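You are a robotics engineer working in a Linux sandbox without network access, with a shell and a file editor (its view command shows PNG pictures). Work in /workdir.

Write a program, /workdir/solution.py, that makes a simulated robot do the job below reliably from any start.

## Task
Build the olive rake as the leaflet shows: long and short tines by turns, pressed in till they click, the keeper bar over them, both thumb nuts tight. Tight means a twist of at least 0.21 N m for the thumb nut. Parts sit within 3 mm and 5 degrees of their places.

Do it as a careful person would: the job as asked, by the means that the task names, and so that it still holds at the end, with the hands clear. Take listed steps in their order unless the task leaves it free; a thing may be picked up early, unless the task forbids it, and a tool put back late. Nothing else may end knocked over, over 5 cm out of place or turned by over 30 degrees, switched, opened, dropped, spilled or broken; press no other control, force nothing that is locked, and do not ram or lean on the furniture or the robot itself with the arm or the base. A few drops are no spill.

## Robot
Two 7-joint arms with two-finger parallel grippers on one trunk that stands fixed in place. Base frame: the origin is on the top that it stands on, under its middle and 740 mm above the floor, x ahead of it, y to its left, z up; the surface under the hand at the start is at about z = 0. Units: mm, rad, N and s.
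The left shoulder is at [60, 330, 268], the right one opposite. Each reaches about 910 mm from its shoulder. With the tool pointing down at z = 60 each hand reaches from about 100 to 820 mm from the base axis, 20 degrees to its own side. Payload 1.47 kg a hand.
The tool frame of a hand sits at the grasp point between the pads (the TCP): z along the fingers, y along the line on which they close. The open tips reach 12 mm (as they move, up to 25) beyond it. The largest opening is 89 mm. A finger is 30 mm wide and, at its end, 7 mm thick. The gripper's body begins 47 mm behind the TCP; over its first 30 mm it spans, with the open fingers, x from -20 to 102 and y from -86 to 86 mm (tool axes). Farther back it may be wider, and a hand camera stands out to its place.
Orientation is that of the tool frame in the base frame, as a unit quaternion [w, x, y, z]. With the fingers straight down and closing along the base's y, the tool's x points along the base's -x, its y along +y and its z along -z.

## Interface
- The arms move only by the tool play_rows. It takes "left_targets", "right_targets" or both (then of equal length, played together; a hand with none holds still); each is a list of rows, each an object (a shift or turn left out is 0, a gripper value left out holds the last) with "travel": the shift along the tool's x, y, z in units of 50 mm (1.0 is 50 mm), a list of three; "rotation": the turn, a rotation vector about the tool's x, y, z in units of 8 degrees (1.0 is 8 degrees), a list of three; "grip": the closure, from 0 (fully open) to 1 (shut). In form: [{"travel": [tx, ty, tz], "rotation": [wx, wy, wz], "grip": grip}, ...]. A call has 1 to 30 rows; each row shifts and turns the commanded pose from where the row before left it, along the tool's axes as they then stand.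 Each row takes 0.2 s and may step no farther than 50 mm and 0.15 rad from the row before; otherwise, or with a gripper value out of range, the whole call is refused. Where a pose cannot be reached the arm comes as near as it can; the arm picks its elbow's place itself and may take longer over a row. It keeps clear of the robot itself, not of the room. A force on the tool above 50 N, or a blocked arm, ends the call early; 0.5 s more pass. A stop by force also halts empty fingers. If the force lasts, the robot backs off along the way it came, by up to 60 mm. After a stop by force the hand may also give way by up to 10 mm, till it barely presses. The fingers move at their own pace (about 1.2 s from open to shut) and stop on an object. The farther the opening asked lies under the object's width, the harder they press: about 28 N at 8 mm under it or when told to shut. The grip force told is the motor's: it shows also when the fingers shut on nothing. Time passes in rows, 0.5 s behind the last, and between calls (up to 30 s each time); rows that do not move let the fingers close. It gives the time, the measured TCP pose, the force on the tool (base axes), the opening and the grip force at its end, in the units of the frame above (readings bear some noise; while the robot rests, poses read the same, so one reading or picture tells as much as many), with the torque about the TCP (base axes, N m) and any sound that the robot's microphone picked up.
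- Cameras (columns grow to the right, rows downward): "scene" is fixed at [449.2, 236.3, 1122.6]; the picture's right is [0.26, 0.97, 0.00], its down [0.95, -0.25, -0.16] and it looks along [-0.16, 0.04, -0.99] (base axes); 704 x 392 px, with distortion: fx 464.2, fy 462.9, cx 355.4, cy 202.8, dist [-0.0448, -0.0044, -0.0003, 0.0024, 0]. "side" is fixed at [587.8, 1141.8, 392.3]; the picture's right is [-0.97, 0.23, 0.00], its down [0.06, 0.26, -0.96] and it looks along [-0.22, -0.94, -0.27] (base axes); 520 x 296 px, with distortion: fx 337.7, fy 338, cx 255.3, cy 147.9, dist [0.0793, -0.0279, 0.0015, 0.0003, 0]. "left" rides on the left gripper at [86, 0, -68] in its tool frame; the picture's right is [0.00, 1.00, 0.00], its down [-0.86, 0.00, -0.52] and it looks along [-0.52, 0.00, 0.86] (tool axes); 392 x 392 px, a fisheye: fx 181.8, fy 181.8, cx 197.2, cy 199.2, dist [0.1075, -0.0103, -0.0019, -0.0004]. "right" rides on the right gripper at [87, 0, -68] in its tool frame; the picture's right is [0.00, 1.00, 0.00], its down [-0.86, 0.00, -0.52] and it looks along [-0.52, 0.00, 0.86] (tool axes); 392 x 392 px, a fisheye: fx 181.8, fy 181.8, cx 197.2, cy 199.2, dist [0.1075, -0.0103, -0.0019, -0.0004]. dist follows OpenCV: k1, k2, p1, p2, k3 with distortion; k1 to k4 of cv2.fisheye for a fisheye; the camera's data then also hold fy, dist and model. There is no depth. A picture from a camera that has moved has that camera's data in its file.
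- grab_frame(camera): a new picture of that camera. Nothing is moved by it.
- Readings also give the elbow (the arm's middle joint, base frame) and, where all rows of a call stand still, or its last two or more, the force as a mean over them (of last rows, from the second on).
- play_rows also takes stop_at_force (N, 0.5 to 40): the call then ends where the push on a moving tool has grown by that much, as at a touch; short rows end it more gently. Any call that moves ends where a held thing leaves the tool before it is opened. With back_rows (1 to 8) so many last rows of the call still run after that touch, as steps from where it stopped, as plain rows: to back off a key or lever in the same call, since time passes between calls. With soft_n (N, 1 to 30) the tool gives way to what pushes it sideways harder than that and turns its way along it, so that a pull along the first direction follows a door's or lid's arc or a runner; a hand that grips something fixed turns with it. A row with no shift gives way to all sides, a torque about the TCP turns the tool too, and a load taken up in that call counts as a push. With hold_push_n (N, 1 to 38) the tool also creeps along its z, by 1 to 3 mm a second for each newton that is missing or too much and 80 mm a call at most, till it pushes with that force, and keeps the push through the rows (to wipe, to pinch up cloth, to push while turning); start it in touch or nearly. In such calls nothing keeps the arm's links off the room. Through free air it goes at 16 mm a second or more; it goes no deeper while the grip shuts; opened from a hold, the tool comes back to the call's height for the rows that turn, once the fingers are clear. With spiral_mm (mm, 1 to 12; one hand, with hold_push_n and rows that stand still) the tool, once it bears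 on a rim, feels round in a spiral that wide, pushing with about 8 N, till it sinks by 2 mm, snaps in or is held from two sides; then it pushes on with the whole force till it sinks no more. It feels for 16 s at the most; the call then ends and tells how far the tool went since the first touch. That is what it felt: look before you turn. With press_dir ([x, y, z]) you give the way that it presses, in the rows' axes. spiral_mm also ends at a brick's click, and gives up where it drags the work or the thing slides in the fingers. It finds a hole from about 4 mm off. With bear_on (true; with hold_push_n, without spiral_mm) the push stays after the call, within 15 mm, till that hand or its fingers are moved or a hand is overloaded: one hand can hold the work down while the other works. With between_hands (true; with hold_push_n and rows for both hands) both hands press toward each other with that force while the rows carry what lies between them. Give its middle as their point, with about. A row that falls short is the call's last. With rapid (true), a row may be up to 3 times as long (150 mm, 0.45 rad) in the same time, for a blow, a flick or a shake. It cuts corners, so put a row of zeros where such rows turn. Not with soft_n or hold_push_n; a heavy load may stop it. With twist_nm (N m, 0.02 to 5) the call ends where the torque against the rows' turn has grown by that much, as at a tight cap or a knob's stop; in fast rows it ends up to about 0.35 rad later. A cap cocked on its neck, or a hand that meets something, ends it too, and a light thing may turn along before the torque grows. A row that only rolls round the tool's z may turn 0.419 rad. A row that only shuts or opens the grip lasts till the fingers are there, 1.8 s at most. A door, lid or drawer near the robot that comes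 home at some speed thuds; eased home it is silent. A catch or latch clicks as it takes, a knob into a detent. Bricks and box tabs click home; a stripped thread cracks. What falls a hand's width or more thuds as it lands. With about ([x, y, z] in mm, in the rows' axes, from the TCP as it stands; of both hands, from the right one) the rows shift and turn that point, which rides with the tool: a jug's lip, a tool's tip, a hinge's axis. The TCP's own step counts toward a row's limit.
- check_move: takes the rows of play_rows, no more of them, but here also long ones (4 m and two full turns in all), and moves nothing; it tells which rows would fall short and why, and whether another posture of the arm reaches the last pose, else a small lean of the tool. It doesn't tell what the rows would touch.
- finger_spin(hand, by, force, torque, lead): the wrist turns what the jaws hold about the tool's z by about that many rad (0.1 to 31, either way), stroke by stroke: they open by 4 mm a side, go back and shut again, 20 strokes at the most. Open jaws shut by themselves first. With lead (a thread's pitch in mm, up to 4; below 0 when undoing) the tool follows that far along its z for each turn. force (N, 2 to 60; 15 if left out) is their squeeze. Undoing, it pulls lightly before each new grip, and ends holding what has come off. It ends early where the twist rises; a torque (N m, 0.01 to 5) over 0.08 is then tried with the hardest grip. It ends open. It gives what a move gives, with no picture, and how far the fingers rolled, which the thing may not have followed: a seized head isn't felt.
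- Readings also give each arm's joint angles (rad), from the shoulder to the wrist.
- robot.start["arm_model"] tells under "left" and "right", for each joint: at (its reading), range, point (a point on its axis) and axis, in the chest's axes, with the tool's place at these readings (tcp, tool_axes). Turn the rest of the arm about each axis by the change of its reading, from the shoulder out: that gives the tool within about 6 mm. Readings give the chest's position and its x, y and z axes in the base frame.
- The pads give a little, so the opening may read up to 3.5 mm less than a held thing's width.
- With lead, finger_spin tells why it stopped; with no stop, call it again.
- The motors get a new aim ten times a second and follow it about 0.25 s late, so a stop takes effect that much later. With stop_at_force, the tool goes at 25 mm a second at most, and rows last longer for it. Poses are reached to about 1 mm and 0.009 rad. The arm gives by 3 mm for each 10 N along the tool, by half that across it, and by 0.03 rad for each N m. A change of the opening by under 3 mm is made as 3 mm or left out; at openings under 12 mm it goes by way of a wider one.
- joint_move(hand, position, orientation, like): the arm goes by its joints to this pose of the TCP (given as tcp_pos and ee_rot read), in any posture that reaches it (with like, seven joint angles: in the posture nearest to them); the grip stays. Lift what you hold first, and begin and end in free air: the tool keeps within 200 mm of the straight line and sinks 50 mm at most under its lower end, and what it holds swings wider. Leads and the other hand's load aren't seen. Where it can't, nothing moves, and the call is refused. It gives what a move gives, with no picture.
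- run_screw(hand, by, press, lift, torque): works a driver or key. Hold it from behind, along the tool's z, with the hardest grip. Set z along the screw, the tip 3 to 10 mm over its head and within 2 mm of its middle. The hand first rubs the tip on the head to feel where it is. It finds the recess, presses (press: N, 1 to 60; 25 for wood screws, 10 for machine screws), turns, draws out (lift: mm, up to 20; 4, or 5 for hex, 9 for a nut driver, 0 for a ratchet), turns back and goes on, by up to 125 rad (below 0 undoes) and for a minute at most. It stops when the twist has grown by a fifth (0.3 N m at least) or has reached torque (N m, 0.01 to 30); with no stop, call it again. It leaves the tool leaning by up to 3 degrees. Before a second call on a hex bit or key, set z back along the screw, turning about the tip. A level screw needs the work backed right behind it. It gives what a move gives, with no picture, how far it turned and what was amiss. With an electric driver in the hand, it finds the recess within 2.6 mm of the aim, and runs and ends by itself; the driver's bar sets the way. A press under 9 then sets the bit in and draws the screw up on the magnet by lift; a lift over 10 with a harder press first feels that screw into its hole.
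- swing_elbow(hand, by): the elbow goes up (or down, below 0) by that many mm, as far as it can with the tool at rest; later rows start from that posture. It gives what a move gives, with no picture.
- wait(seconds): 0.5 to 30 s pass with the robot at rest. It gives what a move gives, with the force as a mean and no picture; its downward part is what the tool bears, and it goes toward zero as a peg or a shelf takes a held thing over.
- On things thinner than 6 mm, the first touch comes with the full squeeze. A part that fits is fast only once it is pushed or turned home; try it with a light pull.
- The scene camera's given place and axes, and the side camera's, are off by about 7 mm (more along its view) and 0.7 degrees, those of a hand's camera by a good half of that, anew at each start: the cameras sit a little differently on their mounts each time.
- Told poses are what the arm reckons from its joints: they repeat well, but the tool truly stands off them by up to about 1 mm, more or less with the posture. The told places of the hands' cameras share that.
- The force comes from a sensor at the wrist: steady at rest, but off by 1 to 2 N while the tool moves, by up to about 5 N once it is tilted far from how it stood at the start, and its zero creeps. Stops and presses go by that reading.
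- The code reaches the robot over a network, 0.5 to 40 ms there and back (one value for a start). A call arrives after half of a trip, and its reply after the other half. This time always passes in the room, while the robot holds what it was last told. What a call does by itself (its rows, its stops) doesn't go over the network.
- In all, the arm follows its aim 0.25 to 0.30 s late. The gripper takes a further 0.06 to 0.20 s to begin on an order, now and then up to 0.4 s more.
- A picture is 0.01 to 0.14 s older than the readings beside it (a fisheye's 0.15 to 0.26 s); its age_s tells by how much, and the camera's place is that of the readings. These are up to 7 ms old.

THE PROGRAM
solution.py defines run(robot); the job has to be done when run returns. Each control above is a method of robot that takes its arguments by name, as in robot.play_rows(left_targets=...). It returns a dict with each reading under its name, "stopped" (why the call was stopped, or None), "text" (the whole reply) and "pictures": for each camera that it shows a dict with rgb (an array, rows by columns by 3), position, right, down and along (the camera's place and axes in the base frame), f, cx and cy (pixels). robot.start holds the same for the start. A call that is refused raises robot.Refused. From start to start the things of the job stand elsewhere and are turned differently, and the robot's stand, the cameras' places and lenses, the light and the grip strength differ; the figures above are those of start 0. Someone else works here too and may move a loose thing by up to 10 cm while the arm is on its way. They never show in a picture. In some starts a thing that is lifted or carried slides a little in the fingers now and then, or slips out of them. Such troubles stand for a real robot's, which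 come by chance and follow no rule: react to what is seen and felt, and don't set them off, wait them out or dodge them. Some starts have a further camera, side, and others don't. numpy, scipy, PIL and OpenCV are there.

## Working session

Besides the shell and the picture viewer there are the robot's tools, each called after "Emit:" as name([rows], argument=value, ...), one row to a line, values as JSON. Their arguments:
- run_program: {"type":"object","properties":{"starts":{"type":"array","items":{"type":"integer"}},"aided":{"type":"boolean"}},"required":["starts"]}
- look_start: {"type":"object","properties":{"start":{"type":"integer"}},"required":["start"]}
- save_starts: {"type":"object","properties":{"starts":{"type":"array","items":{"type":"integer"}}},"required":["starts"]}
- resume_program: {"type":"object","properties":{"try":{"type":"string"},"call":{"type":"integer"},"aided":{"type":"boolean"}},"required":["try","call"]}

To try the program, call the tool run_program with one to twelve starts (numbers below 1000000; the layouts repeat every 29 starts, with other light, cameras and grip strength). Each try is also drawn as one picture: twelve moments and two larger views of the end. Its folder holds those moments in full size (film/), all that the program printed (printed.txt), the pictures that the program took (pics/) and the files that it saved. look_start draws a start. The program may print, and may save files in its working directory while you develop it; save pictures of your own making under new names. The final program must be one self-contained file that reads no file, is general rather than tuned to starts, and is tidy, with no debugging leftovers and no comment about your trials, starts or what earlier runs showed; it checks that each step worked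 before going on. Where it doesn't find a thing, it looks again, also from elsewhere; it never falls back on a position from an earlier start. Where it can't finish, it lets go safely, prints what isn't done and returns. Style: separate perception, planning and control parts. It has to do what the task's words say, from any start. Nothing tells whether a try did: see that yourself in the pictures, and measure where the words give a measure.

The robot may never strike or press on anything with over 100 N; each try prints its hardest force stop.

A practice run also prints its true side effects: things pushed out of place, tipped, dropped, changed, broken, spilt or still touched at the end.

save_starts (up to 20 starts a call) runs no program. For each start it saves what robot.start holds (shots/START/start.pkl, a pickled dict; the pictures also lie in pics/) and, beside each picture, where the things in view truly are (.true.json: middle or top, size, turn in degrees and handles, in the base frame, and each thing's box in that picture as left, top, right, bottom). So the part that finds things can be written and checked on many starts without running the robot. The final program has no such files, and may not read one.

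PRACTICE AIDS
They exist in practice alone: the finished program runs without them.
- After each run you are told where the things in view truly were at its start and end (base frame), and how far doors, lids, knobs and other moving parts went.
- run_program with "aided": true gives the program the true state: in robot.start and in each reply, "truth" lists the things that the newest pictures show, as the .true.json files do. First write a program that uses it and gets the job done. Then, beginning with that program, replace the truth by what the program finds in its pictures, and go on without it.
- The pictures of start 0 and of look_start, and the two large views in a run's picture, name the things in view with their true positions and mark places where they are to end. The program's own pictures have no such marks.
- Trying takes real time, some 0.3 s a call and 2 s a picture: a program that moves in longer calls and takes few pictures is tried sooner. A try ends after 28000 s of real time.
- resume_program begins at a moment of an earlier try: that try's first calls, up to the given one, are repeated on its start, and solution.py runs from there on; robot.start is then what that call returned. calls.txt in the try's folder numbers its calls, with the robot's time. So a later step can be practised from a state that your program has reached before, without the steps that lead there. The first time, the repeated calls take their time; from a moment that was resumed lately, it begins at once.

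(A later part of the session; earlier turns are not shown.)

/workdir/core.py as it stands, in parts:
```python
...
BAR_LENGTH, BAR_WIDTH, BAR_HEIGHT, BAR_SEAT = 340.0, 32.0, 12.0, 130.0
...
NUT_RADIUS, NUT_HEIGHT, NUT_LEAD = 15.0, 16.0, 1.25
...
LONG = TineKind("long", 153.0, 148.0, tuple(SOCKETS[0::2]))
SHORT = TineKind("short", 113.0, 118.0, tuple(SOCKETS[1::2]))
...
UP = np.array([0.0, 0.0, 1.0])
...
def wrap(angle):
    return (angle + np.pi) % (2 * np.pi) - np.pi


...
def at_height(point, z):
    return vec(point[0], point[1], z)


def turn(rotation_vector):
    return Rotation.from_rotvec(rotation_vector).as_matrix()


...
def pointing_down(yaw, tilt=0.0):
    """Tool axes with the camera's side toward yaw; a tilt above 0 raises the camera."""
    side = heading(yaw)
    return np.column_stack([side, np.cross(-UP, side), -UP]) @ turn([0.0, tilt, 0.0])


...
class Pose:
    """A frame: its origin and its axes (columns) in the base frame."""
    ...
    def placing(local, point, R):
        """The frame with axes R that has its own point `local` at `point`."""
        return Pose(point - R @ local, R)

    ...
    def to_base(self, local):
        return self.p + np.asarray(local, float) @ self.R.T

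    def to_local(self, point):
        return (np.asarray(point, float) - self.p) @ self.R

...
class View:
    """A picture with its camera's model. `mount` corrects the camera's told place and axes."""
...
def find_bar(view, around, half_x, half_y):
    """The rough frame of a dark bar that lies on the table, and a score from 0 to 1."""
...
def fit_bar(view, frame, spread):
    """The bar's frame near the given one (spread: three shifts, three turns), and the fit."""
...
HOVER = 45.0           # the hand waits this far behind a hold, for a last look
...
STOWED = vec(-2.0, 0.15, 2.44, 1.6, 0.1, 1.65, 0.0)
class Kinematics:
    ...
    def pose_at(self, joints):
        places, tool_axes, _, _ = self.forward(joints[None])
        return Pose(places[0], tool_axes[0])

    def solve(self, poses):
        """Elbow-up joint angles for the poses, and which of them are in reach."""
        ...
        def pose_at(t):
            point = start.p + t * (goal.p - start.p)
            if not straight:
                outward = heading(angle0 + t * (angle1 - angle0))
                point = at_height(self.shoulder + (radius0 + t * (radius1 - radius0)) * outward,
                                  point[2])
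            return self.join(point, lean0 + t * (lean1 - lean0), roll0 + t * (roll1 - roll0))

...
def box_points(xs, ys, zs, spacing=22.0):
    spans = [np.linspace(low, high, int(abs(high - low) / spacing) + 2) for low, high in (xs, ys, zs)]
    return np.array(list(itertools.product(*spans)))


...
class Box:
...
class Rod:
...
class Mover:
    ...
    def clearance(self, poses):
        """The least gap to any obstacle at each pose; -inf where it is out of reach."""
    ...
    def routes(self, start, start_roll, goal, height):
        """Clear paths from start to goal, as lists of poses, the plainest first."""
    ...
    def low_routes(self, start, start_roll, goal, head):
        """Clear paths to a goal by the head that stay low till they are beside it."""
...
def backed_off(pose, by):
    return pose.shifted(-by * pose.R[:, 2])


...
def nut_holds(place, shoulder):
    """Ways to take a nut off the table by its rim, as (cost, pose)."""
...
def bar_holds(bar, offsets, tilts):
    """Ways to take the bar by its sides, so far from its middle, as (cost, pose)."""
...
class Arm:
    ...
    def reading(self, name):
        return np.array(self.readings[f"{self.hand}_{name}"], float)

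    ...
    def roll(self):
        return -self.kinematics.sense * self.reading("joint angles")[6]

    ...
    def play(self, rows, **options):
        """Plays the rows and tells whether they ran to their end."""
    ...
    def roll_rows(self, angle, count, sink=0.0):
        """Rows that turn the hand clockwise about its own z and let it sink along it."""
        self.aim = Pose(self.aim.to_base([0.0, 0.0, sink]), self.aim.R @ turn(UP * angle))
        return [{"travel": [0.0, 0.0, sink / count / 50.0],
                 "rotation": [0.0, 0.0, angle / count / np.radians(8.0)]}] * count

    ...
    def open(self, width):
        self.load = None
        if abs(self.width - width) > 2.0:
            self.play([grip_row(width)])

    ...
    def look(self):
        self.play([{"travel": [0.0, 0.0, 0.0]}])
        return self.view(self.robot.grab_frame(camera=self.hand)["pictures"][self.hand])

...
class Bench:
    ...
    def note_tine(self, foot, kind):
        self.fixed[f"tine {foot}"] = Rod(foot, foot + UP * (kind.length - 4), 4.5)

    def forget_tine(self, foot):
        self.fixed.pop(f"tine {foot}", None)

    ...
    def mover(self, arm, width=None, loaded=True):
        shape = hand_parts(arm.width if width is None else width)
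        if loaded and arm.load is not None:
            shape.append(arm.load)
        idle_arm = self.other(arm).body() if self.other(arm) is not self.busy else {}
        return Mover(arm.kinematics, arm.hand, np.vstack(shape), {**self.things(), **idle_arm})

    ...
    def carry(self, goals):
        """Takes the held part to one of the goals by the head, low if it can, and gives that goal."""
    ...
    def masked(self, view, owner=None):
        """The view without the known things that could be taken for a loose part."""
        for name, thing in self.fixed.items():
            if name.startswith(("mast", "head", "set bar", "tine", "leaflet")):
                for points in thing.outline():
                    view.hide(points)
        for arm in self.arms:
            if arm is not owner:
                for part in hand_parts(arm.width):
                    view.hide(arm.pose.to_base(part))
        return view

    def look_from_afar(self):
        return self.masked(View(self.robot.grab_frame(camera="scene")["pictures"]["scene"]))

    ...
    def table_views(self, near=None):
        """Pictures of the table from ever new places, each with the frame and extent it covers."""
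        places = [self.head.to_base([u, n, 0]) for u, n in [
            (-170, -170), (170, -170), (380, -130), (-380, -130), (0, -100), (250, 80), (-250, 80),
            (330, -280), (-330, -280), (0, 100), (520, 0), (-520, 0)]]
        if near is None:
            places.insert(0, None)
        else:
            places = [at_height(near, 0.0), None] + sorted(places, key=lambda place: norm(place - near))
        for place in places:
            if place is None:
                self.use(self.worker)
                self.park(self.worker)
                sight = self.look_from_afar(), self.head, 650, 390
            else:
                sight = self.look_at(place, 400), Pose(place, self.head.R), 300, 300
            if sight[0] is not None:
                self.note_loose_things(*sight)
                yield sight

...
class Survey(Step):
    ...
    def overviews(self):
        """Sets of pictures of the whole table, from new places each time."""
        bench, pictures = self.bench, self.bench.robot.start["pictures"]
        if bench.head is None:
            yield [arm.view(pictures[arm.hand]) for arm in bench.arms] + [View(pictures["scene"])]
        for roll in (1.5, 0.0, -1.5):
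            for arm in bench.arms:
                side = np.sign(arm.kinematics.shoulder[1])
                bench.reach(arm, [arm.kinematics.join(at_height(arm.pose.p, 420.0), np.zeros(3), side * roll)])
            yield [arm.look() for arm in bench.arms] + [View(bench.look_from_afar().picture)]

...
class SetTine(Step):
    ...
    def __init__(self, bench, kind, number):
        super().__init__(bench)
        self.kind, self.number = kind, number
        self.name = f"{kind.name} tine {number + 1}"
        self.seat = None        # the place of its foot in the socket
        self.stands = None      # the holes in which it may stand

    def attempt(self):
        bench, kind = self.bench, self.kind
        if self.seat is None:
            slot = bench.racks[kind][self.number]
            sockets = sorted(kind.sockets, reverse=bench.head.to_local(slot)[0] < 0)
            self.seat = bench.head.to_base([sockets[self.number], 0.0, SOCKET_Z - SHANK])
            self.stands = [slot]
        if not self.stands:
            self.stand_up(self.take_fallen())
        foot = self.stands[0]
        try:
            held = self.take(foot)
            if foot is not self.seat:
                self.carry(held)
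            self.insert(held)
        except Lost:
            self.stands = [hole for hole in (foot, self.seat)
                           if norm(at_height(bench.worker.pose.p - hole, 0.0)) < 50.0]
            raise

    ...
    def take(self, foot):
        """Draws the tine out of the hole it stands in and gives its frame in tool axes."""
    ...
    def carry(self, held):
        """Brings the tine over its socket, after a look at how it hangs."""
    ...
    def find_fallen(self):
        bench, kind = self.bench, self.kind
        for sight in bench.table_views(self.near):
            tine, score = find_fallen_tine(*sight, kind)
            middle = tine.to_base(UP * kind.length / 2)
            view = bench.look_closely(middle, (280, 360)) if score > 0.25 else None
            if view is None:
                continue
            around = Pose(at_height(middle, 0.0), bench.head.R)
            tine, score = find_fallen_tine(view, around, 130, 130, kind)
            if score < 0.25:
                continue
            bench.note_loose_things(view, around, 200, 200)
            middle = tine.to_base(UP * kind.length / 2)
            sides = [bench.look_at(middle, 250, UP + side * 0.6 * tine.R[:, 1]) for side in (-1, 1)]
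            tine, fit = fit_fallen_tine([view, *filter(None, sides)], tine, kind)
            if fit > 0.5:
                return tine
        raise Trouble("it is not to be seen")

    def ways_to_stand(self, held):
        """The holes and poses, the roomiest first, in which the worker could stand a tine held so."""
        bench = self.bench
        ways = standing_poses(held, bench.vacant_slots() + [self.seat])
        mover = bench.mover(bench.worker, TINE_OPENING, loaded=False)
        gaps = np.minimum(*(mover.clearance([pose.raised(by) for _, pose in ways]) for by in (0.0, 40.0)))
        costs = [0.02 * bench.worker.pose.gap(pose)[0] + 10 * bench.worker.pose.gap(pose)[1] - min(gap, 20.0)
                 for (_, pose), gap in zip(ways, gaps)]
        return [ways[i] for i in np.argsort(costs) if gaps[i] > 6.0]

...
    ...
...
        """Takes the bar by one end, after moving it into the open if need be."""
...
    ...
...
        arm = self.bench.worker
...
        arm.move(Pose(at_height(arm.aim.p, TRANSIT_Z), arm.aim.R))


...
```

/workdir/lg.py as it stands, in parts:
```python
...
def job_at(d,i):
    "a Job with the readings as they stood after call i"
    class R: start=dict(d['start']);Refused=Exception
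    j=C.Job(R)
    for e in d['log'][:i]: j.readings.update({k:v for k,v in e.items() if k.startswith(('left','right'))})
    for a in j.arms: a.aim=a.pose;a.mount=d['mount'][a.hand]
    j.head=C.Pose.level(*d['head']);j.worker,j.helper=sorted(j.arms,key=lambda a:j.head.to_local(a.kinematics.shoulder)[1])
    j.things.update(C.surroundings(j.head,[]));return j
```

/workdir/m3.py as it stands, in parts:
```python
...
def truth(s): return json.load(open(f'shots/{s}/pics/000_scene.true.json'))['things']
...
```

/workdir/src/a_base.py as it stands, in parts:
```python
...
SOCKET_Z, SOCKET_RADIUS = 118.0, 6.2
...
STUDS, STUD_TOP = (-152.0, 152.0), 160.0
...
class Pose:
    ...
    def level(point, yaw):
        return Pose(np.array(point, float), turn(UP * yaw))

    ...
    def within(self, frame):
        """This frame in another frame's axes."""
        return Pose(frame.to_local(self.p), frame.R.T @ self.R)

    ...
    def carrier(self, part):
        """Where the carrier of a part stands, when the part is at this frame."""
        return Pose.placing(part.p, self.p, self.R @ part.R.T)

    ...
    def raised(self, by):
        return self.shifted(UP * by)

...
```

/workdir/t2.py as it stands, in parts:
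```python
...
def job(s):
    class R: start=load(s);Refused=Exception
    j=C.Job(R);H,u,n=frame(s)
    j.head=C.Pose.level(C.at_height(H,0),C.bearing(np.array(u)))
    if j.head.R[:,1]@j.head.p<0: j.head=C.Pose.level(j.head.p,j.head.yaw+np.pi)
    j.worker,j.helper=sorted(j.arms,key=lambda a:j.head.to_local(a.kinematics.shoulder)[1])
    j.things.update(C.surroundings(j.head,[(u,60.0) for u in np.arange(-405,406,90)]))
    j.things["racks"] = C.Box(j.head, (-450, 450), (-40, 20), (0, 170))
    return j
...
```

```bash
                arm.feel_in(held.p, foot + UP * SHANK, SHANK, taps=35)
                self.stands = [foot]
                arm.open(TINE_OPENING)
                arm.move(backed_off(arm.aim, HOVER), 15.0)
                bench.note_tine(foot, self.kind)
                return
        raise Trouble("there is no way to stand it up")


E
cat > src/m_bar.py <<'E'
class SetBar(Step):
    """Takes the keeper bar by one end and lowers it over the tines and the studs."""
    name = "keeper bar"

    def __init__(self, bench):
        super().__init__(bench)
        self.left_on_rake = False

    def attempt(self):
        bench, arm = self.bench, self.bench.worker
        bench.fixed["tines"] = Box(bench.head, (-114, 114), (-4.5, 4.5), (SOCKET_Z, TINE_TOP))
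        if not (self.left_on_rake and self.press_down()):
            held = self.take()
            try:
                down = self.lower(held)
            except Lost:
                self.left_on_rake = abs(bench.head.to_local(arm.pose.p)[1]) < 40.0
                raise
            self.left_on_rake = True
            if not (down or self.press_down()):
                raise Trouble("it does not go down")
        bench.fixed["set bar"] = Box(bench.head.raised(BAR_SEAT), *BAR_EXTENT)

    def find(self):
        bench = self.bench
        for view, *_ in bench.table_views(self.near):
            rough = bench.loose_bar
            close = rough and bench.look_closely(rough.p, (330, 400))
            if close:
                bench.note_loose_things(close, rough, 300, 200)
                bar, fit = fit_bar(close, bench.loose_bar or rough, [15, 8, 0, 0, 0, 0.05])
                bench.loose_bar = None
                if fit > 0.45:
                    return bar
        raise Trouble("it is not to be seen")

    def take(self):
        """Takes the bar by one end, after moving it into the open if need be."""
        bench = self.bench
        for _ in range(4):
            bar = self.find()
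            ends = [(cost, bench.worker, pose) for cost, pose in bar_holds(bar, [150.0], (-15, -22, -28))]
            others = [(40 + cost + 15 * (arm is bench.helper), arm, pose) for arm in bench.arms for cost, pose
                      in bar_holds(bar, [0.0, 50.0, -50.0, 100.0, -100.0, 145.0, -145.0], (0, -14, 14, -27, 30))]
            arm, hold = bench.approach(ends + others, BAR_OPENING)
            seen, fit = fit_bar(arm.look(), bar, [12, 8, 0, 0, 0, 0.04])
            self.near = bar.p
            if fit < 0.45:
                continue
            held = bench.pick(arm, seen.carrying(hold.within(bar)), seen, box_points(*BAR_EXTENT, 34.0), (27, 36))
            if any(hold is pose for _, _, pose in ends):
                return held
            self.near = bench.set_aside(arm)
        raise Trouble("it can't be taken by an end")

    def lower(self, held):
        """Threads the bar on and lets go of it. Tells whether it was felt to reach its seat."""
        bench, arm, head = self.bench, self.bench.worker, self.bench.head
        tips = at_height(head.p, TINE_TOP)
        bench.carry([Pose.level(tips + UP * 35.0, head.yaw + end).carrier(held) for end in (0.0, np.pi)])
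        arm.feel_down(25.0, 4.0, 5.0)
        arm.feel_in(held.p, tips, TINE_TOP - BAR_SEAT, taps=13, step=5.0)

        def still_to_go():
            return arm.pose.to_base(held.p)[2] - BAR_SEAT
        for _ in range(3):
            if still_to_go() > 3.0:
                arm.feel_down(still_to_go() + 5.0, 6.0, 5.0)
        down = abs(still_to_go()) <= 3.0
        arm.open(BAR_WIDTH + 14.0)
        outward = head.R[:, 0] * np.sign(head.to_local(arm.aim.p)[0])
        arm.shift(10.0 * outward + UP * 30.0, 15.0)
        arm.move(Pose(at_height(arm.aim.p, TRANSIT_Z), arm.aim.R))
        return down

    def press_down(self):
        """Presses on the bar's ends by turns, and tells whether both are felt at the seat's height."""
        bench, arm, seated = self.bench, self.bench.worker, 0
        self.left_on_rake = False
        bench.use(arm)
        arm.shut()
        for side in (1, -1) * 4:
            place = bench.head.to_base([side * (BAR_LENGTH / 2 + 6.0), 0.0, TRANSIT_Z])
            above = Pose(place, pointing_down(bench.head.yaw + (side < 0) * np.pi))
            if not bench.travel(arm, above):
                raise Trouble("there is no way to its end")
            arm.feel_down(TRANSIT_Z - tip_reach(0.0) - BAR_SEAT - 4.0, 5.0, 5.0)
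            proud = fingertip_height(arm.pose, 0.0) - BAR_SEAT - BAR_HEIGHT
            arm.move(above)
            seated = seated + 1 if abs(proud) < 4.0 else 0
            if seated == 2 or proud <= -4.0:
                break
        self.left_on_rake = proud > -4.0
        return seated == 2


E
cat > src/n_nuts.py <<'E'
class SetNut(Step):
    """Sets a thumb nut on a stud and turns it tight, in quarter turns that clear the tines."""
    STROKE, HEIGHT, AIM = np.pi / 2, 174.0, 1.55 * NUT_TIGHT

    def __init__(self, bench, number):
        super().__init__(bench)
        self.name, self.u = f"thumb nut {number + 1}", STUDS[number]
        self.top = None         # the frame of the stud's top, with x away from the tines
        self.left_on_stud = False
        self.strokes = 0

    def attempt(self):
        head = self.bench.head
        self.top = Pose.level(head.to_base([self.u, 0, STUD_TOP]), head.yaw + (self.u < 0) * np.pi)
        if self.left_on_stud:
            self.come_back()
        else:
            self.start(self.take())
        try:
            self.tighten()
        finally:
            self.leave()

    def find(self):
        bench = self.bench
        for sight in bench.table_views(self.near):
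            found = [place for score, place in find_nuts(*sight) if score > 0.25 and bench.on_free_table(place, 5.0)]
            for place in found[:2]:
                view = bench.look_closely(place, (220, 290, 380))
                nut = view and fit_nut(view, Pose.level(at_height(place, NUT_HEIGHT), 0.0), 30.0)
                if nut is not None:
                    bench.note_loose_things(view, Pose.level(place, 0.0), 150, 150)
                    bench.loose_nuts = [other for other in bench.loose_nuts if norm(other - nut) > 25.0]
                    return at_height(nut, 0.0)
        raise Trouble("it is not to be seen")

    def take(self):
        """Takes a nut from straight above, after moving it into the open if need be."""
        bench = self.bench
        outline = np.array([NUT_RADIUS * heading(angle) + UP * z
                            for angle in np.arange(8) * np.pi / 4 for z in (0.0, NUT_HEIGHT)])
        for _ in range(5):
            place = self.near = self.find()
            arm, hold = bench.approach([(cost + 35 * (arm is bench.helper), arm, pose) for arm in bench.arms
                                        for cost, pose in nut_holds(place, arm.kinematics.shoulder)], NUT_OPENING)
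            nut = fit_nut(arm.look(), Pose.level(at_height(place, NUT_HEIGHT), 0.0), 12.0)
            if nut is None:
                continue
            nut = Pose.level(at_height(nut, 0.0), hold.yaw)
            held = bench.pick(arm, hold.shifted(nut.p - place), nut, outline, (25.0, 34.0))
            if arm is bench.worker and hold.R[2, 2] < -0.999:
                return held
            self.near = bench.set_aside(arm)
        raise Trouble("it can't be taken from above")

    def start(self, held):
        """Sets the held nut on the stud's plain end."""
        bench, arm = self.bench, self.bench.worker
        try:
            bench.carry([Pose.placing(held.p, self.top.p + UP * 25.0, pointing_down(self.top.yaw))])
            face = fit_nut(arm.look(), arm.pose.carrying(held).raised(NUT_HEIGHT), 10.0)
            bottom = held.p if face is None else arm.pose.to_local(face - UP * NUT_HEIGHT)
            arm.feel_in(bottom, self.top.p, NUT_LEAD_IN, taps=19, step=2.5)
            self.left_on_stud, self.strokes = True, 0
            arm.play(arm.roll_rows(self.STROKE / 2, 4, 1.0))
        except Lost:
            self.left_on_stud = norm(at_height(arm.pose.p - self.top.p, 0.0)) < 15.0
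            raise

    def come_back(self):
        """Brings the open fingers round a nut that was left on the stud."""
        bench, arm = self.bench, self.bench.worker
        bench.use(arm)
        arm.open(NUT_OPENING)
        above = Pose(at_height(self.top.p, self.HEIGHT + 40.0), pointing_down(self.top.yaw))
        if not bench.travel(arm, above):
            raise Trouble("there is no way to its stud")
        if arm.feel_down(40.0, 5.0):
            self.left_on_stud = False
            raise Trouble("something lies beside its stud")

    def regrip(self):
        """Opens, turns back, and shuts on the nut again. Gives the twist read with the fingers free."""
        arm = self.bench.worker
        goal = Pose(at_height(self.top.p, self.HEIGHT), pointing_down(self.top.yaw + self.STROKE / 2))
        arm.load = None
        arm.play([grip_row(39.0)] + arm.roll_rows(-wrap(goal.yaw - arm.aim.yaw), 4))
        idle, rows = arm.reading("moment")[2], arm.rows([goal])
        arm.aim = goal
        arm.play(rows + [grip_row(0.0)])
        if not 25.0 < arm.width < 34.0:
            self.left_on_stud = False
            raise Trouble("it is not on its stud")
        return idle

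    def tighten(self):
        arm, best, hard_strokes = self.bench.worker, 0.0, 0
        free_strokes = (STUD_TOP - NUT_LEAD_IN - BAR_SEAT - BAR_HEIGHT) / NUT_LEAD * 4
        while best < self.AIM and hard_strokes < 3 and self.strokes < 2 * free_strokes:
            idle = self.regrip()
            self.strokes += 1
            rows = arm.roll_rows(self.STROKE, 5 if self.strokes < 0.75 * free_strokes else 12, 0.4)
            if best < 0.1 and arm.play(rows, twist_nm=0.12) and arm.reading("moment")[2] - idle < 0.1:
                continue
            arm.aim = arm.pose
            while best < self.AIM and wrap(arm.aim.yaw - self.top.yaw) > -self.STROKE / 2:
                arm.play(arm.roll_rows(0.08, 1))
                best = max(best, arm.reading("moment")[2] - idle)
            hard_strokes += best > 1.2 * NUT_TIGHT
        if best <= 1.2 * NUT_TIGHT:
            raise Trouble("it does not get tight")
        if self.strokes < 0.5 * free_strokes:
            raise Trouble("it binds before it is down on the bar")

    def leave(self):
        arm = self.bench.worker
        arm.open(NUT_OPENING - 2.0)
        arm.move(Pose(arm.aim.p, pointing_down(self.top.yaw)))
        arm.move(Pose(at_height(arm.aim.p, TRANSIT_Z), arm.aim.R))


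E
cat > src/r_run.py <<'E'
def run(robot):
    bench = Bench(robot)
    stages = [[Survey(bench)],
              [SetTine(bench, kind, number) for kind in (LONG, SHORT) for number in range(len(kind.sockets))],
              [SetBar(bench)],
              [SetNut(bench, number) for number in range(len(STUDS))]]
    for stage in stages:
        # A step that fails gets a second turn after the others, when there is more room.
        for step in 2 * stage:
            if step in stage and step.carry_out():
                stage.remove(step)
        if stage:
            break
    if bench.busy is not None:
        with contextlib.suppress(Trouble, robot.Refused):
            bench.park(bench.busy)
    undone = [step.name for stage in stages for step in stage]
    print("Not done: " + ", ".join(undone) if undone else "The rake is built.")
E
python - <<'E'
p='/workdir/src/a_base.py';s=open(p).read()
s=s.replace('import itertools\n','import contextlib\nimport itertools\n')
s=s.replace('''NUT_RADIUS, NUT_HEIGHT''','''BAR_EXTENT = (-BAR_LENGTH / 2, BAR_LENGTH / 2), (-BAR_WIDTH / 2, BAR_WIDTH / 2), (0.0, BAR_HEIGHT)
NUT_RADIUS, NUT_HEIGHT''',1)
s=s.replace('''COLLAR_RADIUS, body)

''','''COLLAR_RADIUS, body)

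    @property
    def outline(self):
        return np.outer(np.linspace(0.0, self.length, 12), UP)

''')
s=s.replace('''SOCKETS[1::2]))
''','''SOCKETS[1::2]))
TINE_TOP = SOCKET_Z - SHANK + LONG.length
LEAFLET_STRIPS = np.arange(-405, 406, 90)
''')
open(p,'w').write(s)
p='/workdir/src/c_find.py';s=open(p).read()
s=s.replace('for u in np.arange(-405, 406, 90)]','for u in LEAFLET_STRIPS]')
open(p,'w').write(s)
p='/workdir/src/e_plan.py';s=open(p).read()
s=s.replace('''def standing_poses(''','''def squared(held):
    """A held tine's frame, drawn into the plane midway between the pads."""
    axis = held.R[:, 2] * vec(1, 0, 1)
    return Pose(held.p * vec(1, 0, 1), turn([0.0, np.arctan2(axis[0], axis[2]), 0.0]))


def standing_poses(''')
open(p,'w').write(s)
E
cat > src/z_dev.py <<'E'


# ---- development wrapper (not part of the program)
_run = run
def run(robot):
    import pickle, traceback, time, sys
    log = []; notes = []
    class W:
        start = robot.start
        Refused = robot.Refused
        def __getattr__(s, k):
            def call(**kw):
                r = getattr(robot, k)(**kw)
                e = {a: b for a, b in r.items() if a not in ('pictures', 'text')}
                e['call'] = k; e['kw'] = {a: (len(b) if a.endswith('targets') else b) for a, b in kw.items()}
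                if k == 'check_move' or r.get('stopped') or 'heard' in r.get('text', ''): e['text'] = r['text']
                if k == 'grab_frame': e['pictures'] = r['pictures']
                f = sys._getframe(1); names = []
                while f is not None and len(names) < 12: names.append(f.f_code.co_name); f = f.f_back
                e['stack'] = names
                log.append(e)
                st = r.get('stopped') or ''
                if st and 'changed' not in st and 'torque grew' not in st: print('  STOP', len(log), st[:110])
                for line in r.get('text', '').splitlines():
                    if 'heard' in line and 'snap' not in line: print('  ', len(log), line[:80])
                return r
            return call
    G = globals()
    def watch(name):
        f = G[name]
        def g(*a, **k):
            r = f(*a, **k); notes.append((len(log), name, repr(r)[:400])); return r
        G[name] = g
        return f
    kept = {n: watch(n) for n in ('fit_held_tine', 'fit_bar', 'find_bar', 'fit_nut', 'find_fallen_tine', 'fit_fallen_tine', 'find_rack')}
    jobs = []
    init = Bench.__init__
    def keep(self, rb): jobs.append(self); init(self, rb)
    Bench.__init__ = keep
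    t = time.time()
    try: _run(W())
    except Exception: print(traceback.format_exc()[-900:])
    Bench.__init__ = init; G.update(kept)
    j = jobs[0]
    pickle.dump(dict(log=log, notes=notes, start=robot.start, head=None if j.head is None else (j.head.p, j.head.yaw), mount={a.hand: a.mount for a in j.arms}), open('log.pkl', 'wb'))
    print('real %.0f s, cpu %.0f s' % (time.time() - t, time.process_time()))
E
./build.sh; wc -l core.py
```

```text
1918 core.py
```

```bash
cd /workdir && python - <<'E'
def sub(p,*pairs):
    s=open(p).read()
    for a,b in pairs:
        assert s.count(a)==1,(p,a,s.count(a));s=s.replace(a,b)
    open(p,'w').write(s)
sub('src/j_bench.py',
 ('''return self.masked(View(self.robot.grab_frame(camera="scene")["pictures"]["scene"]))''','''return View(self.robot.grab_frame(camera="scene")["pictures"]["scene"])'''),
 ('sight = self.look_from_afar(), self.head','sight = self.masked(self.look_from_afar()), self.head'),
 ('"set bar", "tine", "leaflet"','"set", "tine", "leaflet"'))
sub('src/k_survey.py',
 ('''            for arm in bench.arms:
                side''','''            arms = [arm for arm in bench.arms if not arm.stowed]
            for arm in arms:
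                side'''),
 ('[arm.look() for arm in bench.arms] + [View(bench.look_from_afar().picture)]','[arm.look() for arm in arms] + [bench.look_from_afar()]'))
sub('src/l_tines.py',
 ('''        self.seat = None        # the place of its foot in the socket
        self.stands = None      # the holes in which it may stand
''','''        self.seat = None        # the place of its foot in its socket
        self.slot = None        # the same in the rack where it last stood
        self.stands = []        # the places at which it may stand now
'''),
 ('''            slot = bench.racks[kind][self.number]
            sockets = sorted(kind.sockets, reverse=bench.head.to_local(slot)[0] < 0)
''','''            self.slot = bench.racks[kind][self.number]
            sockets = sorted(kind.sockets, reverse=bench.head.to_local(self.slot)[0] < 0)
'''),
 ('self.stands = [slot]','self.stands = [self.slot]'),
 ('''        foot = self.stands[0]
        try:
            held = self.take(foot)
            if foot is not self.seat:
                self.carry(held)
''','''        foot = self.stands[0]
        try:
            held = self.take(foot)
            if foot is not self.seat:
                self.slot = foot
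                self.carry(held)
'''),
 ('''                return tine
        raise Trouble''','''                return tine
        self.stands = [self.slot, self.seat]
        raise Trouble'''),
 ('''        costs = [0.02 * bench.worker.pose.gap(pose)[0] + 10 * bench.worker.pose.gap(pose)[1] - min(gap, 20.0)
                 for (_, pose), gap in zip(ways, gaps)]
''','''        costs = [np.dot(bench.worker.pose.gap(pose), (0.02, 10.0)) + 25 * (foot is self.seat) - min(gap, 20.0)
                 for (foot, pose), gap in zip(ways, gaps)]
'''))
sub('src/m_bar.py',
 ('fit_bar(close, bench.loose_bar or rough,','fit_bar(close, find_bar(close, rough, 40, 40)[0],'),
 ('for view, *_ in bench.table_views','for _ in bench.table_views'))
sub('src/n_nuts.py',
 ('''            rows = arm.roll_rows(self.STROKE, 5 if self.strokes < 0.75 * free_strokes else 12, 0.4)
            if best < 0.1 and arm.play(rows, twist_nm=0.12) and arm.reading("moment")[2] - idle < 0.1:
                continue
            arm.aim = arm.pose
            while best < self.AIM and wrap(arm.aim.yaw - self.top.yaw) > -self.STROKE / 2:
''','''            if best < 0.1:
                rows = 5 if self.strokes < 0.75 * free_strokes else 12
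                arm.play(arm.roll_rows(self.STROKE, rows, 0.4), twist_nm=0.12)
                best = arm.reading("moment")[2] - idle
            while best < self.AIM and wrap(arm.aim.yaw - self.top.yaw) > 0.02 - self.STROKE / 2:
'''),
 ('''        finally:
            self.leave()
''','''        finally:
            self.leave()
        middle = at_height(self.top.p, BAR_SEAT + BAR_HEIGHT + 2.0)
        self.bench.fixed[f"set {self.name}"] = Rod(middle, middle + UP, NUT_RADIUS + 2.0)
'''))
E
sed -i 's/j=C.Job(R)/j=C.Bench(R)/; s/j\.things\.update/j.fixed.update/; s/j\.things\["racks"\]/j.fixed["racks"]/' lg.py t2.py
sed -i 's/j.readings.update/j.arms[0].readings.update/' lg.py
./build.sh
cat > t13.py <<'E'
# offline: low routes for tines, and holds + low routes for bar and nuts on all layouts
from t2 import *
from m3 import truth
from core import *
def setpose(arm,P,q=None):
    r=arm.readings;r[arm.hand+'_tcp_pos']=P.p;r[arm.hand+'_ee_rot']=np.roll(Rotation.from_matrix(P.R).as_quat(),1)
    r[arm.hand+'_joint angles']=arm.kinematics.solve([P])[0][0] if q is None else q;arm.aim=P
def bench(s):
    j=job(s);del j.fixed['racks'];j.busy=j.worker
    setpose(j.helper,j.helper.kinematics.pose_at(STOWED),STOWED)
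    for kind,u0,side in((LONG,235,-1),(SHORT,242,1)):
        us=side*(u0+34*np.arange(len(kind.sockets)))
        j.fixed[kind.name+" rack"]=Box(j.head,(us.min()-30,us.max()+30),(-32,12),(0,30))
        j.racks[kind]=[j.head.to_base([u,-10,12]) for u in us]
        for f in j.racks[kind]: j.note_tine(f,kind)
    return j
if __name__=='__main__':
  for s in (0,1,2,4):
    j=bench(s);arm=j.worker;out=[];arm.readings[arm.hand+'_width']=6.3
    for kind in (LONG,SHORT):
        for n,foot in enumerate(j.racks[kind]):
            u=j.head.to_local(foot)[0];so=sorted(kind.sockets,reverse=u<0)[n];j.forget_tine(foot)
            R=pointing_down(j.head.yaw+(np.pi if u>0 else 0));held=Pose(UP*kind.grip,turn([np.pi,0,0]))
            setpose(arm,Pose(foot+UP*(kind.grip+33),R));arm.load=held.to_base(kind.outline)
            goal=Pose.placing(held.p,j.head.to_base([so,-45,max(142,290-kind.grip)]),R)
            t=time.time();r=next(j.mover(arm).low_routes(arm.aim,arm.roll,goal,j.head),None)
            out.append((len(r) if r else None,round(time.time()-t,1)));j.note_tine(j.head.to_base([so,0,100]),kind)
    print(s,out)
E
python t13.py
```

```text
0 [(13, 0.0), (13, 0.0), (12, 0.0), (12, 0.0), (11, 0.0), (11, 0.0), (13, 0.1), (13, 0.0), (13, 0.1), (12, 0.1), (12, 0.0)]
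1 [(13, 0.1), (13, 0.1), (12, 0.0), (12, 0.0), (11, 0.0), (11, 0.0), (13, 0.1), (13, 0.1), (13, 0.1), (12, 0.0), (12, 0.1)]
2 [(13, 0.1), (13, 0.1), (12, 0.0), (12, 0.1), (11, 0.0), (11, 0.0), (13, 0.1), (13, 0.1), (13, 0.1), (12, 0.1), (12, 0.1)]
4 [(13, 0.1), (13, 0.1), (12, 0.0), (12, 0.0), (11, 0.0), (11, 0.0), (13, 0.1), (13, 0.1), (13, 0.1), (12, 0.0), (12, 0.0)]
```

```bash
cd /workdir && cat > t14.py <<'E'
from t13 import *
def rank(j,options,width,least=3.0):
    ranked=[]
    for arm in j.arms:
        own=[(c,p,tag) for c,o,p,tag in options if o is arm]
        if own:
            m=j.mover(arm,width);gaps=np.minimum(*(m.clearance([backed_off(p,by) for _,p,_ in own]) for by in (0,HOVER)))
            ranked+=[(c-1.5*min(g,22),arm,p,tag,g) for (c,p,tag),g in zip(own,gaps) if g>least]
    ranked.sort(key=lambda o:o[0]);return ranked
if __name__=='__main__':
  for s in range(29):
    j=bench(s);arm=j.worker;T=truth(s)
    for k in list(j.fixed):
        if k.startswith('tine'): del j.fixed[k]
    j.fixed["tines"]=Box(j.head,(-114,114),(-4.5,4.5),(SOCKET_Z,TINE_TOP))
    b=[t for t in T if t['name']=='keeper bar'];nuts=[at_height(t['centre'],0) for t in T if t['name']=='thumb nut']
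    j.loose_nuts=list(nuts);line=f'{s:2d} '
    if b:
        bar=Pose.level(at_height(b[0]['centre'],0),np.radians(b[0]['yaw']))
        o=[(c,arm,p,'end') for c,p in bar_holds(bar,[150.],(-15,-22,-28))]+[(40+c+15*(a is j.helper),a,p,'stage') for a in j.arms for c,p in bar_holds(bar,[0.,50.,-50.,100.,-100.,145.,-145.],(0,-14,14,-27,30))]
        r=rank(j,o,50.)
        line+=f'bar {j.head.to_local(bar.p)[:2].round()} '
        if r:
            _,a,p,tag,g=r[0];line+=f"{tag}{'' if a is arm else '(H)'} gap {g:.0f} n={len(r)}"
            if tag=='end':
                held=bar.within(p);setpose(arm,backed_off(p,HOVER).raised(8));arm.load=held.to_base(box_points(*BAR_EXTENT,34.));arm.readings[arm.hand+'_width']=32.
                m=j.mover(arm);goals=[Pose.level(at_height(j.head.p,TINE_TOP+35),j.head.yaw+e).carrier(held) for e in (0,np.pi)]
                lo=[next(m.low_routes(arm.aim,arm.roll,g,j.head),None) is not None for g in goals]
                line+=' low' if any(lo) else ' high' if any(next(m.routes(arm.aim,arm.roll,g,335),None) for g in goals) else ' NONE'
                arm.load=None
        else: line+='NO HOLD'
    j.fixed["set bar"]=Box(j.head.raised(BAR_SEAT),*BAR_EXTENT)
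    for k,place in enumerate(nuts):
        j.loose_nuts=[q for q in nuts if q is not place]
        r=rank(j,[(c+35*(a is j.helper),a,p,'') for a in j.arms for c,p in nut_holds(place,a.kinematics.shoulder)],44.)
        line+=f' | nut {j.head.to_local(place)[:2].round()} '
        if r:
            _,a,p,tag,g=r[0];tl=np.degrees(np.arcsin(p.R[2,0]));line+=f"tilt {tl:.0f}{'' if a is arm else '(H)'} gap {g:.0f}"
            if abs(tl)<1 and a is arm:
                held=Pose.level(place,p.yaw).within(p);setpose(arm,p.raised(53));arm.load=held.to_base(box_points((-13,13),(-13,13),(0,16)));arm.readings[arm.hand+'_width']=29.
                m=j.mover(arm)
                for u in STUDS:
                    g=Pose.placing(held.p,j.head.to_base([u,0,185]),pointing_down(j.head.yaw+(u<0)*np.pi))
                    line+=' low' if next(m.low_routes(arm.aim,arm.roll,g,j.head),None) else ' high' if next(m.routes(arm.aim,arm.roll,g,335),None) else ' NONE'
                arm.load=None
        else: line+='NO HOLD'
    print(line)
E
python t14.py
```

```text
 0 bar [-279. -166.] end gap 143 n=69 low | nut [  23. -264.] tilt -27 gap 34 | nut [ 240. -137.] tilt 0 gap 34 high low
 1 bar [-154. -228.] end gap 125 n=45 low | nut [ 205. -160.] tilt 45 gap 18 | nut [ 311. -246.] tilt -27 gap 21
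 2 bar [-137. -182.] end gap 70 n=77 low | nut [ 206. -195.] tilt 0 gap 55 low low | nut [ 286. -165.] tilt 0 gap 56 low low
 3 bar [-223. -214.] end gap 144 n=69 low | nut [ 192. -100.] tilt 0 gap 23 high low | nut [332. -82.] tilt -14 gap 5
 4 bar [ -56. -152.] end gap 40 n=80 low | nut [205. -57.] tilt 0 gap 6 high low | nut [ 186. -250.] tilt 0 gap 118 high low
 5 bar [ -28. -131.] end gap 34 n=85 low | nut [ 194. -131.] tilt 0 gap 49 high low | nut [ 239. -240.] tilt 0 gap 70 high low
 6 bar [-172. -200.] end gap 65 n=64 low | nut [ 170. -113.] tilt 0 gap 24 high low | nut [ 191. -180.] tilt 0 gap 24 high low
 7 bar [-220. -197.] end gap 75 n=50 low | nut [ 213. -179.] tilt -14 gap 33 | nut [284. -88.] tilt 0 gap 7 low low
 8 bar [-106. -229.] end gap 21 n=28 low | nut [ 211. -188.] tilt 0 gap 96 high low | nut [ 354. -248.] tilt 0 gap 110 high low
 9 bar [-178. -116.] end gap 9 n=79 low | nut [  48. -190.] tilt -14 gap 44 | nut [ 233. -100.] tilt 0 gap 32 high low
10 bar [-280. -168.] end gap 68 n=62 low | nut [299.  53.] NO HOLD | nut [ 304. -194.] tilt 0 gap 17 high low
11 bar [-247. -167.] end gap 42 n=61 low | nut [  19. -103.] tilt 0 gap 22 high high | nut [ 180. -201.] tilt -14 gap 23
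12 bar [-143. -146.] end gap 52 n=85 low | nut [ 216. -166.] tilt 0 gap 27 low low | nut [ 221. -106.] tilt 0 gap 24 high low
13 bar [-158. -139.] end gap 85 n=73 low | nut [ 280. -148.] tilt 0 gap 58 low low | nut [375. -95.] tilt 0 gap 25 low low
14 bar [-266. -222.] end gap 128 n=75 high | nut [ 257. -151.] tilt 0 gap 30 low low | nut [ 316. -153.] tilt 45 gap 15
15 bar [-253. -235.] end gap 144 n=79 low | nut [  96. -156.] tilt -14 gap 43 | nut [ 216. -148.] tilt -14 gap 22
16 bar [-127. -237.] end gap 144 n=88 low | nut [316. -80.] tilt -14 gap 12 | nut [ 269. -182.] tilt -14 gap 26
17 bar [-234. -218.] end gap 71 n=33 low | nut [168. -91.] tilt 0 gap 13 high low | nut [329. -93.] tilt -14 gap 4
18 bar [-188. -160.] end gap 46 n=89 high | nut [ 176. -248.] tilt -27 gap 12 | nut [ 271. -172.] tilt 0 gap 24 low low
19 bar [-213. -209.] end gap 18 n=55 low | nut [ 60. -95.] tilt 0 gap 22 low high | nut [ 309. -134.] tilt -27 gap 18
20 bar [-271. -163.] end gap 20 n=34 low | nut [ 121. -117.] tilt 0 gap 25 high low | nut [ 300. -116.] tilt -27 gap 27
21 bar [-233. -138.] end gap 21 n=60 low | nut [127. -78.] tilt 0 gap 5 high high | nut [306.  46.] NO HOLD
22 bar [-286. -223.] stage gap 27 n=27 | nut [ 277. -202.] tilt 0 gap 70 low low | nut [293. -81.] tilt 0 gap 26 low low
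23 bar [-141. -178.] end gap 38 n=78 low | nut [ 155. -129.] tilt 0 gap 38 high low | nut [ 269. -242.] tilt 0 gap 106 low low
24 bar [-194. -218.] end gap 144 n=80 low | nut [  86. -122.] tilt 0 gap 28 low high | nut [ 317. -109.] tilt -27 gap 15
25 bar [-180. -152.] end gap 106 n=80 low | nut [ 201. -115.] tilt 0 gap 40 high low | nut [ 276. -287.] tilt -14 gap 40
26 bar [-129. -182.] end gap 41 n=67 low | nut [  86. -285.] tilt 0 gap 108 low low | nut [ 255. -104.] tilt 0 gap 34 high low
27 bar [-117. -175.] end gap 72 n=77 low | nut [189. -74.] tilt 0 gap 8 high low | nut [290. -69.] tilt -14 gap 17
28 bar [-203. -182.] end gap 80 n=70 low | nut [ 127. -156.] tilt -14 gap 43 | nut [ 268. -114.] tilt 0 gap 19 low low
```

Emit:
run_program(starts=[88,5,39,46], aided=true)

```text
start 88: the program ran to its end; ended at 518 s after 402 calls; force stops 0; side effects: none; picture: runs/022_start88/film.png
truly, at the start (base frame, mm): keeper bar middle [259.0, 383.0, 6.0], turned 42.0 degrees; long tine middle [590.0, 407.0, 89.0], turned -135.0 degrees; long tine middle [566.0, 383.0, 89.0], turned -135.0 degrees; long tine middle [542.0, 359.0, 89.0], turned -135.0 degrees; long tine middle [518.0, 335.0, 89.0], turned -135.0 degrees; long tine middle [494.0, 311.0, 89.0], turned -135.0 degrees; long tine middle [470.0, 287.0, 89.0], turned -135.0 degrees; short tine middle [133.0, -51.0, 69.0], turned -135.0 degrees; short tine middle [109.0, -75.0, 69.0], turned -135.0 degrees; short tine middle [85.0, -99.0, 69.0], turned -135.0 degrees; short tine middle [61.0, -123.0, 69.0], turned -135.0 degrees; short tine middle [37.0, -147.0, 69.0], turned -135.0 degrees; thumb nut middle [53.0, 81.0, 8.0], turned -151.0 degrees; thumb nut middle [-83.0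, 67.0, 8.0], turned 15.0 degrees; rake head middle [311.0, 113.0, 88.0], turned -135.0 degrees; leaflet middle [593.0, 8.0, 133.0], turned -136.0 degrees
truly, at the end (base frame, mm): keeper bar middle [259.0, 383.0, 6.0], turned 42.0 degrees; long tine middle [590.0, 407.0, 89.0], turned -135.0 degrees; long tine middle [566.0, 383.0, 89.0], turned -135.0 degrees; long tine middle [542.0, 359.0, 89.0], turned -135.0 degrees; long tine middle [241.0, 153.0, 77.0], turned -109.0 degrees; long tine middle [265.0, 67.0, 177.0], turned -135.0 degrees; long tine middle [234.0, 36.0, 177.0], turned -135.0 degrees; short tine middle [133.0, -51.0, 69.0], turned -135.0 degrees; short tine middle [109.0, -75.0, 69.0], turned -135.0 degrees; short tine middle [85.0, -99.0, 69.0], turned -135.0 degrees; short tine middle [61.0, -123.0, 69.0], turned -135.0 degrees; short tine middle [37.0, -147.0, 69.0], turned -135.0 degrees; thumb nut middle [53.0, 81.0, 8.0], turned -151.0 degrees; thumb nut middle [-83.0, 67.0, 8.0], turned 15.0 degrees; leaflet middle [593.0, 8.0, 133.0], turned -136.0 degrees; rake head middle [312.0, 113.0, 88.0], turned -135.0 degrees
ine 4: there is no way to it
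short tine 4: there is no way to it
short tine 4: there is no way to it
short tine 4: there is no way to it
short tine 4: there is no way to it
short tine 5: there is no way to it
short tine 5: there is no way to it
short tine 5: there is no way to it
short tine 5: there is no way to it
short tine 5: there is no way to it
short tine 5: there is no way to it
long tine 3: there is no way to it
long tine 3: there is no way to it
long tine 3: there is no way to it
long tine 3: there is no way to it
long tine 3: there is no way to it
long tine 3: there is no way to it
long tine 4: there is no way to it
long tine 4: there is no way to it
long tine 4: there is no way to it
long tine 4: there is no way to it
long tine 4: there is no way to it
long tine 4: there is no way to it
long tine 5: there is no way to it
long tine 5: there is no way to it
long tine 5: there is no way to it
long tine 5: there is no way to it
long tine 5: there is no way to it
long tine 5: there is no way to it
long tine 6: there is no way to it
long tine 6: there is no way to it
long tine 6: there is no way to it
long tine 6: there is no way to it
long tine 6: there is no way to it
long tine 6: there is no way to it
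short tine 1: there is no way to it
short tine 1: there is no way to it
short tine 1: there is no way to it
short tine 1: there is no way to it
short tine 1: there is no way to it
short tine 1: there is no way to it
short tine 2: there is no way to it
short tine 2: there is no way to it
short tine 2: there is no way to it
short tine 2: there is no way to it
short tine 2: there is no way to it
short tine 2: there is no way to it
short tine 3: there is no way to it
short tine 3: there is no way to it
short tine 3: there is no way to it
short tine 3: there is no way to it
short tine 3: there is no way to it
short tine 3: there is no way to it
short tine 4: there is no way to it
short tine 4: there is no way to it
short tine 4: there is no way to it
short tine 4: there is no way to it
short tine 4: there is no way to it
short tine 4: there is no way to it
short tine 5: there is no way to it
short tine 5: there is no way to it
short tine 5: there is no way to it
short tine 5: there is no way to it
short tine 5: there is no way to it
short tine 5: there is no way to it
Not done: long tine 3, long tine 4, long tine 5, long tine 6, short tine 1, short tine 2, short tine 3, short tine 4, short tine 5, keeper bar, thumb nut 1, thumb nut 2
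real 761 s, cpu 150 s

start 5: the program ran to its end; ended at 1602 s after 1406 calls; force stops 0; side effects: none; picture: runs/022_start5/film.png
truly, at the start (base frame, mm): keeper bar middle [199.0, -186.0, 6.0], turned -60.0 degrees; long tine middle [18.0, 166.0, 89.0], turned -45.0 degrees; long tine middle [42.0, 142.0, 89.0], turned -45.0 degrees; long tine middle [66.0, 118.0, 89.0], turned -45.0 degrees; long tine middle [90.0, 94.0, 89.0], turned -45.0 degrees; long tine middle [114.0, 70.0, 89.0], turned -45.0 degrees; long tine middle [138.0, 46.0, 89.0], turned -45.0 degrees; short tine middle [475.0, -291.0, 69.0], turned -45.0 degrees; short tine middle [499.0, -315.0, 69.0], turned -45.0 degrees; short tine middle [523.0, -340.0, 69.0], turned -45.0 degrees; short tine middle [547.0, -364.0, 69.0], turned -45.0 degrees; short tine middle [571.0, -388.0, 69.0], turned -45.0 degrees; thumb nut middle [356.0, -343.0, 8.0], turned -79.0 degrees; thumb nut middle [310.0, -452.0, 8.0], turned 176.0 degrees; rake head middle [311.0, -113.0, 88.0], turned -45.0 degrees; leaflet middle [516.0, 56.0, 133.0], turned -30.0 degrees
truly, at the end (base frame, mm): keeper bar middle [311.0, -113.0, 136.0], turned -45.0 degrees; long tine middle [233.0, -35.0, 177.0], turned -45.0 degrees; long tine middle [264.0, -66.0, 177.0], turned -45.0 degrees; long tine middle [295.0, -97.0, 177.0], turned -45.0 degrees; long tine middle [326.0, -128.0, 177.0], turned -45.0 degrees; long tine middle [357.0, -160.0, 177.0], turned -45.0 degrees; long tine middle [388.0, -191.0, 177.0], turned -44.0 degrees; short tine middle [249.0, -50.0, 157.0], turned -32.0 degrees; short tine middle [280.0, -82.0, 157.0], turned -45.0 degrees; short tine middle [311.0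, -113.0, 157.0], turned -45.0 degrees; short tine middle [342.0, -144.0, 157.0], turned -45.0 degrees; short tine middle [373.0, -175.0, 157.0], turned -45.0 degrees; thumb nut middle [373.0, -703.0, 14.0], turned -50.0 degrees; thumb nut middle [204.0, -5.0, 150.0], turned -72.0 degrees; leaflet middle [516.0, 56.0, 133.0], turned -30.0 degrees; rake head middle [311.0, -113.0, 88.0], turned -45.0 degrees
  STOP 298 stopped in row 4 (right hand): the held thing left the tool; the commanded pose is now the measured one
keeper bar: it slipped out of the fingers
thumb nut 1: it does not go into its place
  STOP 447 stopped in row 5 (right hand): the held thing left the tool; the commanded pose is now the measured one
   447 heard: thud
thumb nut 1: it slipped out of the fingers
thumb nut 1: it does not go into its place
  STOP 677 stopped in row 19 (right hand): the held thing left the tool; the commanded pose is now the measured one
thumb nut 2: it slipped out of the fingers
  STOP 718 stopped in row 1 (right hand): the held thing left the tool; the commanded pose is now the measured one
thumb nut 2: it slipped out of the fingers
  STOP 817 stopped in row 9 (right hand): the held thing left the tool; the commanded pose is now the measured one
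   817 heard: thud
thumb nut 2: the right arm was stopped: stopped in row 9 (right hand): the held thing left the tool; the commanded pose is now the measured one
thumb nut 2: it did not come between the fingers
thumb nut 2: it did not come between the fingers
thumb nut 2: it is not to be seen
thumb nut 2: it is not to be seen
thumb nut 2: it is not to be seen
thumb nut 2: it did not come between the fingers
thumb nut 2: it did not come between the fingers
thumb nut 2: it did not come between the fingers
thumb nut 2: it is not to be seen
Not done: thumb nut 2
real 2375 s, cpu 87 s

start 39: the program ran to its end; ended at 1284 s after 1133 calls; force stops 0; side effects: none; picture: runs/022_start39/film.png
truly, at the start (base frame, mm): keeper bar middle [461.0, 501.0, 6.0], turned 39.0 degrees; long tine middle [661.0, 477.0, 89.0], turned -135.0 degrees; long tine middle [637.0, 453.0, 89.0], turned -135.0 degrees; long tine middle [613.0, 429.0, 89.0], turned -135.0 degrees; long tine middle [589.0, 405.0, 89.0], turned -135.0 degrees; long tine middle [565.0, 381.0, 89.0], turned -135.0 degrees; long tine middle [541.0, 357.0, 89.0], turned -135.0 degrees; short tine middle [204.0, 20.0, 69.0], turned -135.0 degrees; short tine middle [180.0, -4.0, 69.0], turned -135.0 degrees; short tine middle [156.0, -28.0, 69.0], turned -135.0 degrees; short tine middle [132.0, -52.0, 69.0], turned -135.0 degrees; short tine middle [107.0, -76.0, 69.0], turned -135.0 degrees; thumb nut middle [208.0, -65.0, 8.0], turned -106.0 degrees; thumb nut middle [30.0, 106.0, 8.0], turned 54.0 degrees; rake head middle [382.0, 184.0, 88.0], turned -135.0 degrees; leaflet middle [624.0, 5.0, 133.0], turned -146.0 degrees
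truly, at the end (base frame, mm): keeper bar middle [382.0, 185.0, 136.0], turned 45.0 degrees; long tine middle [459.0, 261.0, 177.0], turned -134.0 degrees; long tine middle [428.0, 230.0, 177.0], turned -135.0 degrees; long tine middle [397.0, 199.0, 177.0], turned -135.0 degrees; long tine middle [366.0, 168.0, 177.0], turned -135.0 degrees; long tine middle [335.0, 137.0, 177.0], turned -135.0 degrees; long tine middle [303.0, 106.0, 177.0], turned -135.0 degrees; short tine middle [444.0, 246.0, 157.0], turned -135.0 degrees; short tine middle [412.0, 215.0, 157.0], turned -134.0 degrees; short tine middle [381.0, 184.0, 157.0], turned -135.0 degrees; short tine middle [350.0, 153.0, 157.0], turned -135.0 degrees; short tine middle [319.0, 122.0, 157.0], turned -135.0 degrees; thumb nut middle [208.0, -65.0, 8.0], turned -106.0 degrees; thumb nut middle [489.0, 291.0, 150.0], turned 153.0 degrees; leaflet middle [624.0, 5.0, 133.0], turned -146.0 degrees
thumb nut 2: it is not to be seen
thumb nut 2: it is not to be seen
thumb nut 2: it is not to be seen
thumb nut 2: it is not to be seen
thumb nut 2: it is not to be seen
thumb nut 2: it is not to be seen
thumb nut 2: it is not to be seen
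thumb nut 2: it is not to be seen
thumb nut 2: it is not to be seen
thumb nut 2: it is not to be seen
thumb nut 2: it is not to be seen
thumb nut 2: it is not to be seen
Not done: thumb nut 2
real 1728 s, cpu 73 s

start 46: the program ran to its end; ended at 852 s after 603 calls; force stops 0; side effects: none; picture: runs/022_start46/film.png
truly, at the start (base frame, mm): keeper bar middle [393.0, 504.0, 6.0], turned 25.0 degrees; long tine middle [661.0, 477.0, 89.0], turned -135.0 degrees; long tine middle [637.0, 453.0, 89.0], turned -135.0 degrees; long tine middle [613.0, 429.0, 89.0], turned -135.0 degrees; long tine middle [589.0, 405.0, 89.0], turned -135.0 degrees; long tine middle [565.0, 381.0, 89.0], turned -135.0 degrees; long tine middle [541.0, 357.0, 89.0], turned -135.0 degrees; short tine middle [204.0, 20.0, 69.0], turned -135.0 degrees; short tine middle [180.0, -4.0, 69.0], turned -135.0 degrees; short tine middle [156.0, -28.0, 69.0], turned -135.0 degrees; short tine middle [132.0, -52.0, 69.0], turned -135.0 degrees; short tine middle [107.0, -76.0, 69.0], turned -135.0 degrees; thumb nut middle [199.0, 129.0, 8.0], turned 80.0 degrees; thumb nut middle [84.0, 17.0, 8.0], turned -123.0 degrees; rake head middle [382.0, 184.0, 88.0], turned -135.0 degrees; leaflet middle [622.0, 99.0, 133.0], turned -148.0 degrees
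truly, at the end (base frame, mm): keeper bar middle [382.0, 184.0, 136.0], turned 45.0 degrees; long tine middle [459.0, 261.0, 177.0], turned -135.0 degrees; long tine middle [428.0, 230.0, 177.0], turned -136.0 degrees; long tine middle [397.0, 199.0, 177.0], turned -136.0 degrees; long tine middle [366.0, 168.0, 177.0], turned -135.0 degrees; long tine middle [335.0, 137.0, 177.0], turned -136.0 degrees; long tine middle [303.0, 106.0, 177.0], turned -135.0 degrees; short tine middle [444.0, 245.0, 157.0], turned -135.0 degrees; short tine middle [413.0, 214.0, 157.0], turned -135.0 degrees; short tine middle [381.0, 183.0, 157.0], turned -135.0 degrees; short tine middle [350.0, 152.0, 157.0], turned -135.0 degrees; short tine middle [319.0, 121.0, 157.0], turned -136.0 degrees; thumb nut middle [489.0, 291.0, 150.0], turned -124.0 degrees; thumb nut middle [274.0, 76.0, 150.0], turned -62.0 degrees
The rake is built.
real 1428 s, cpu 13 s
```

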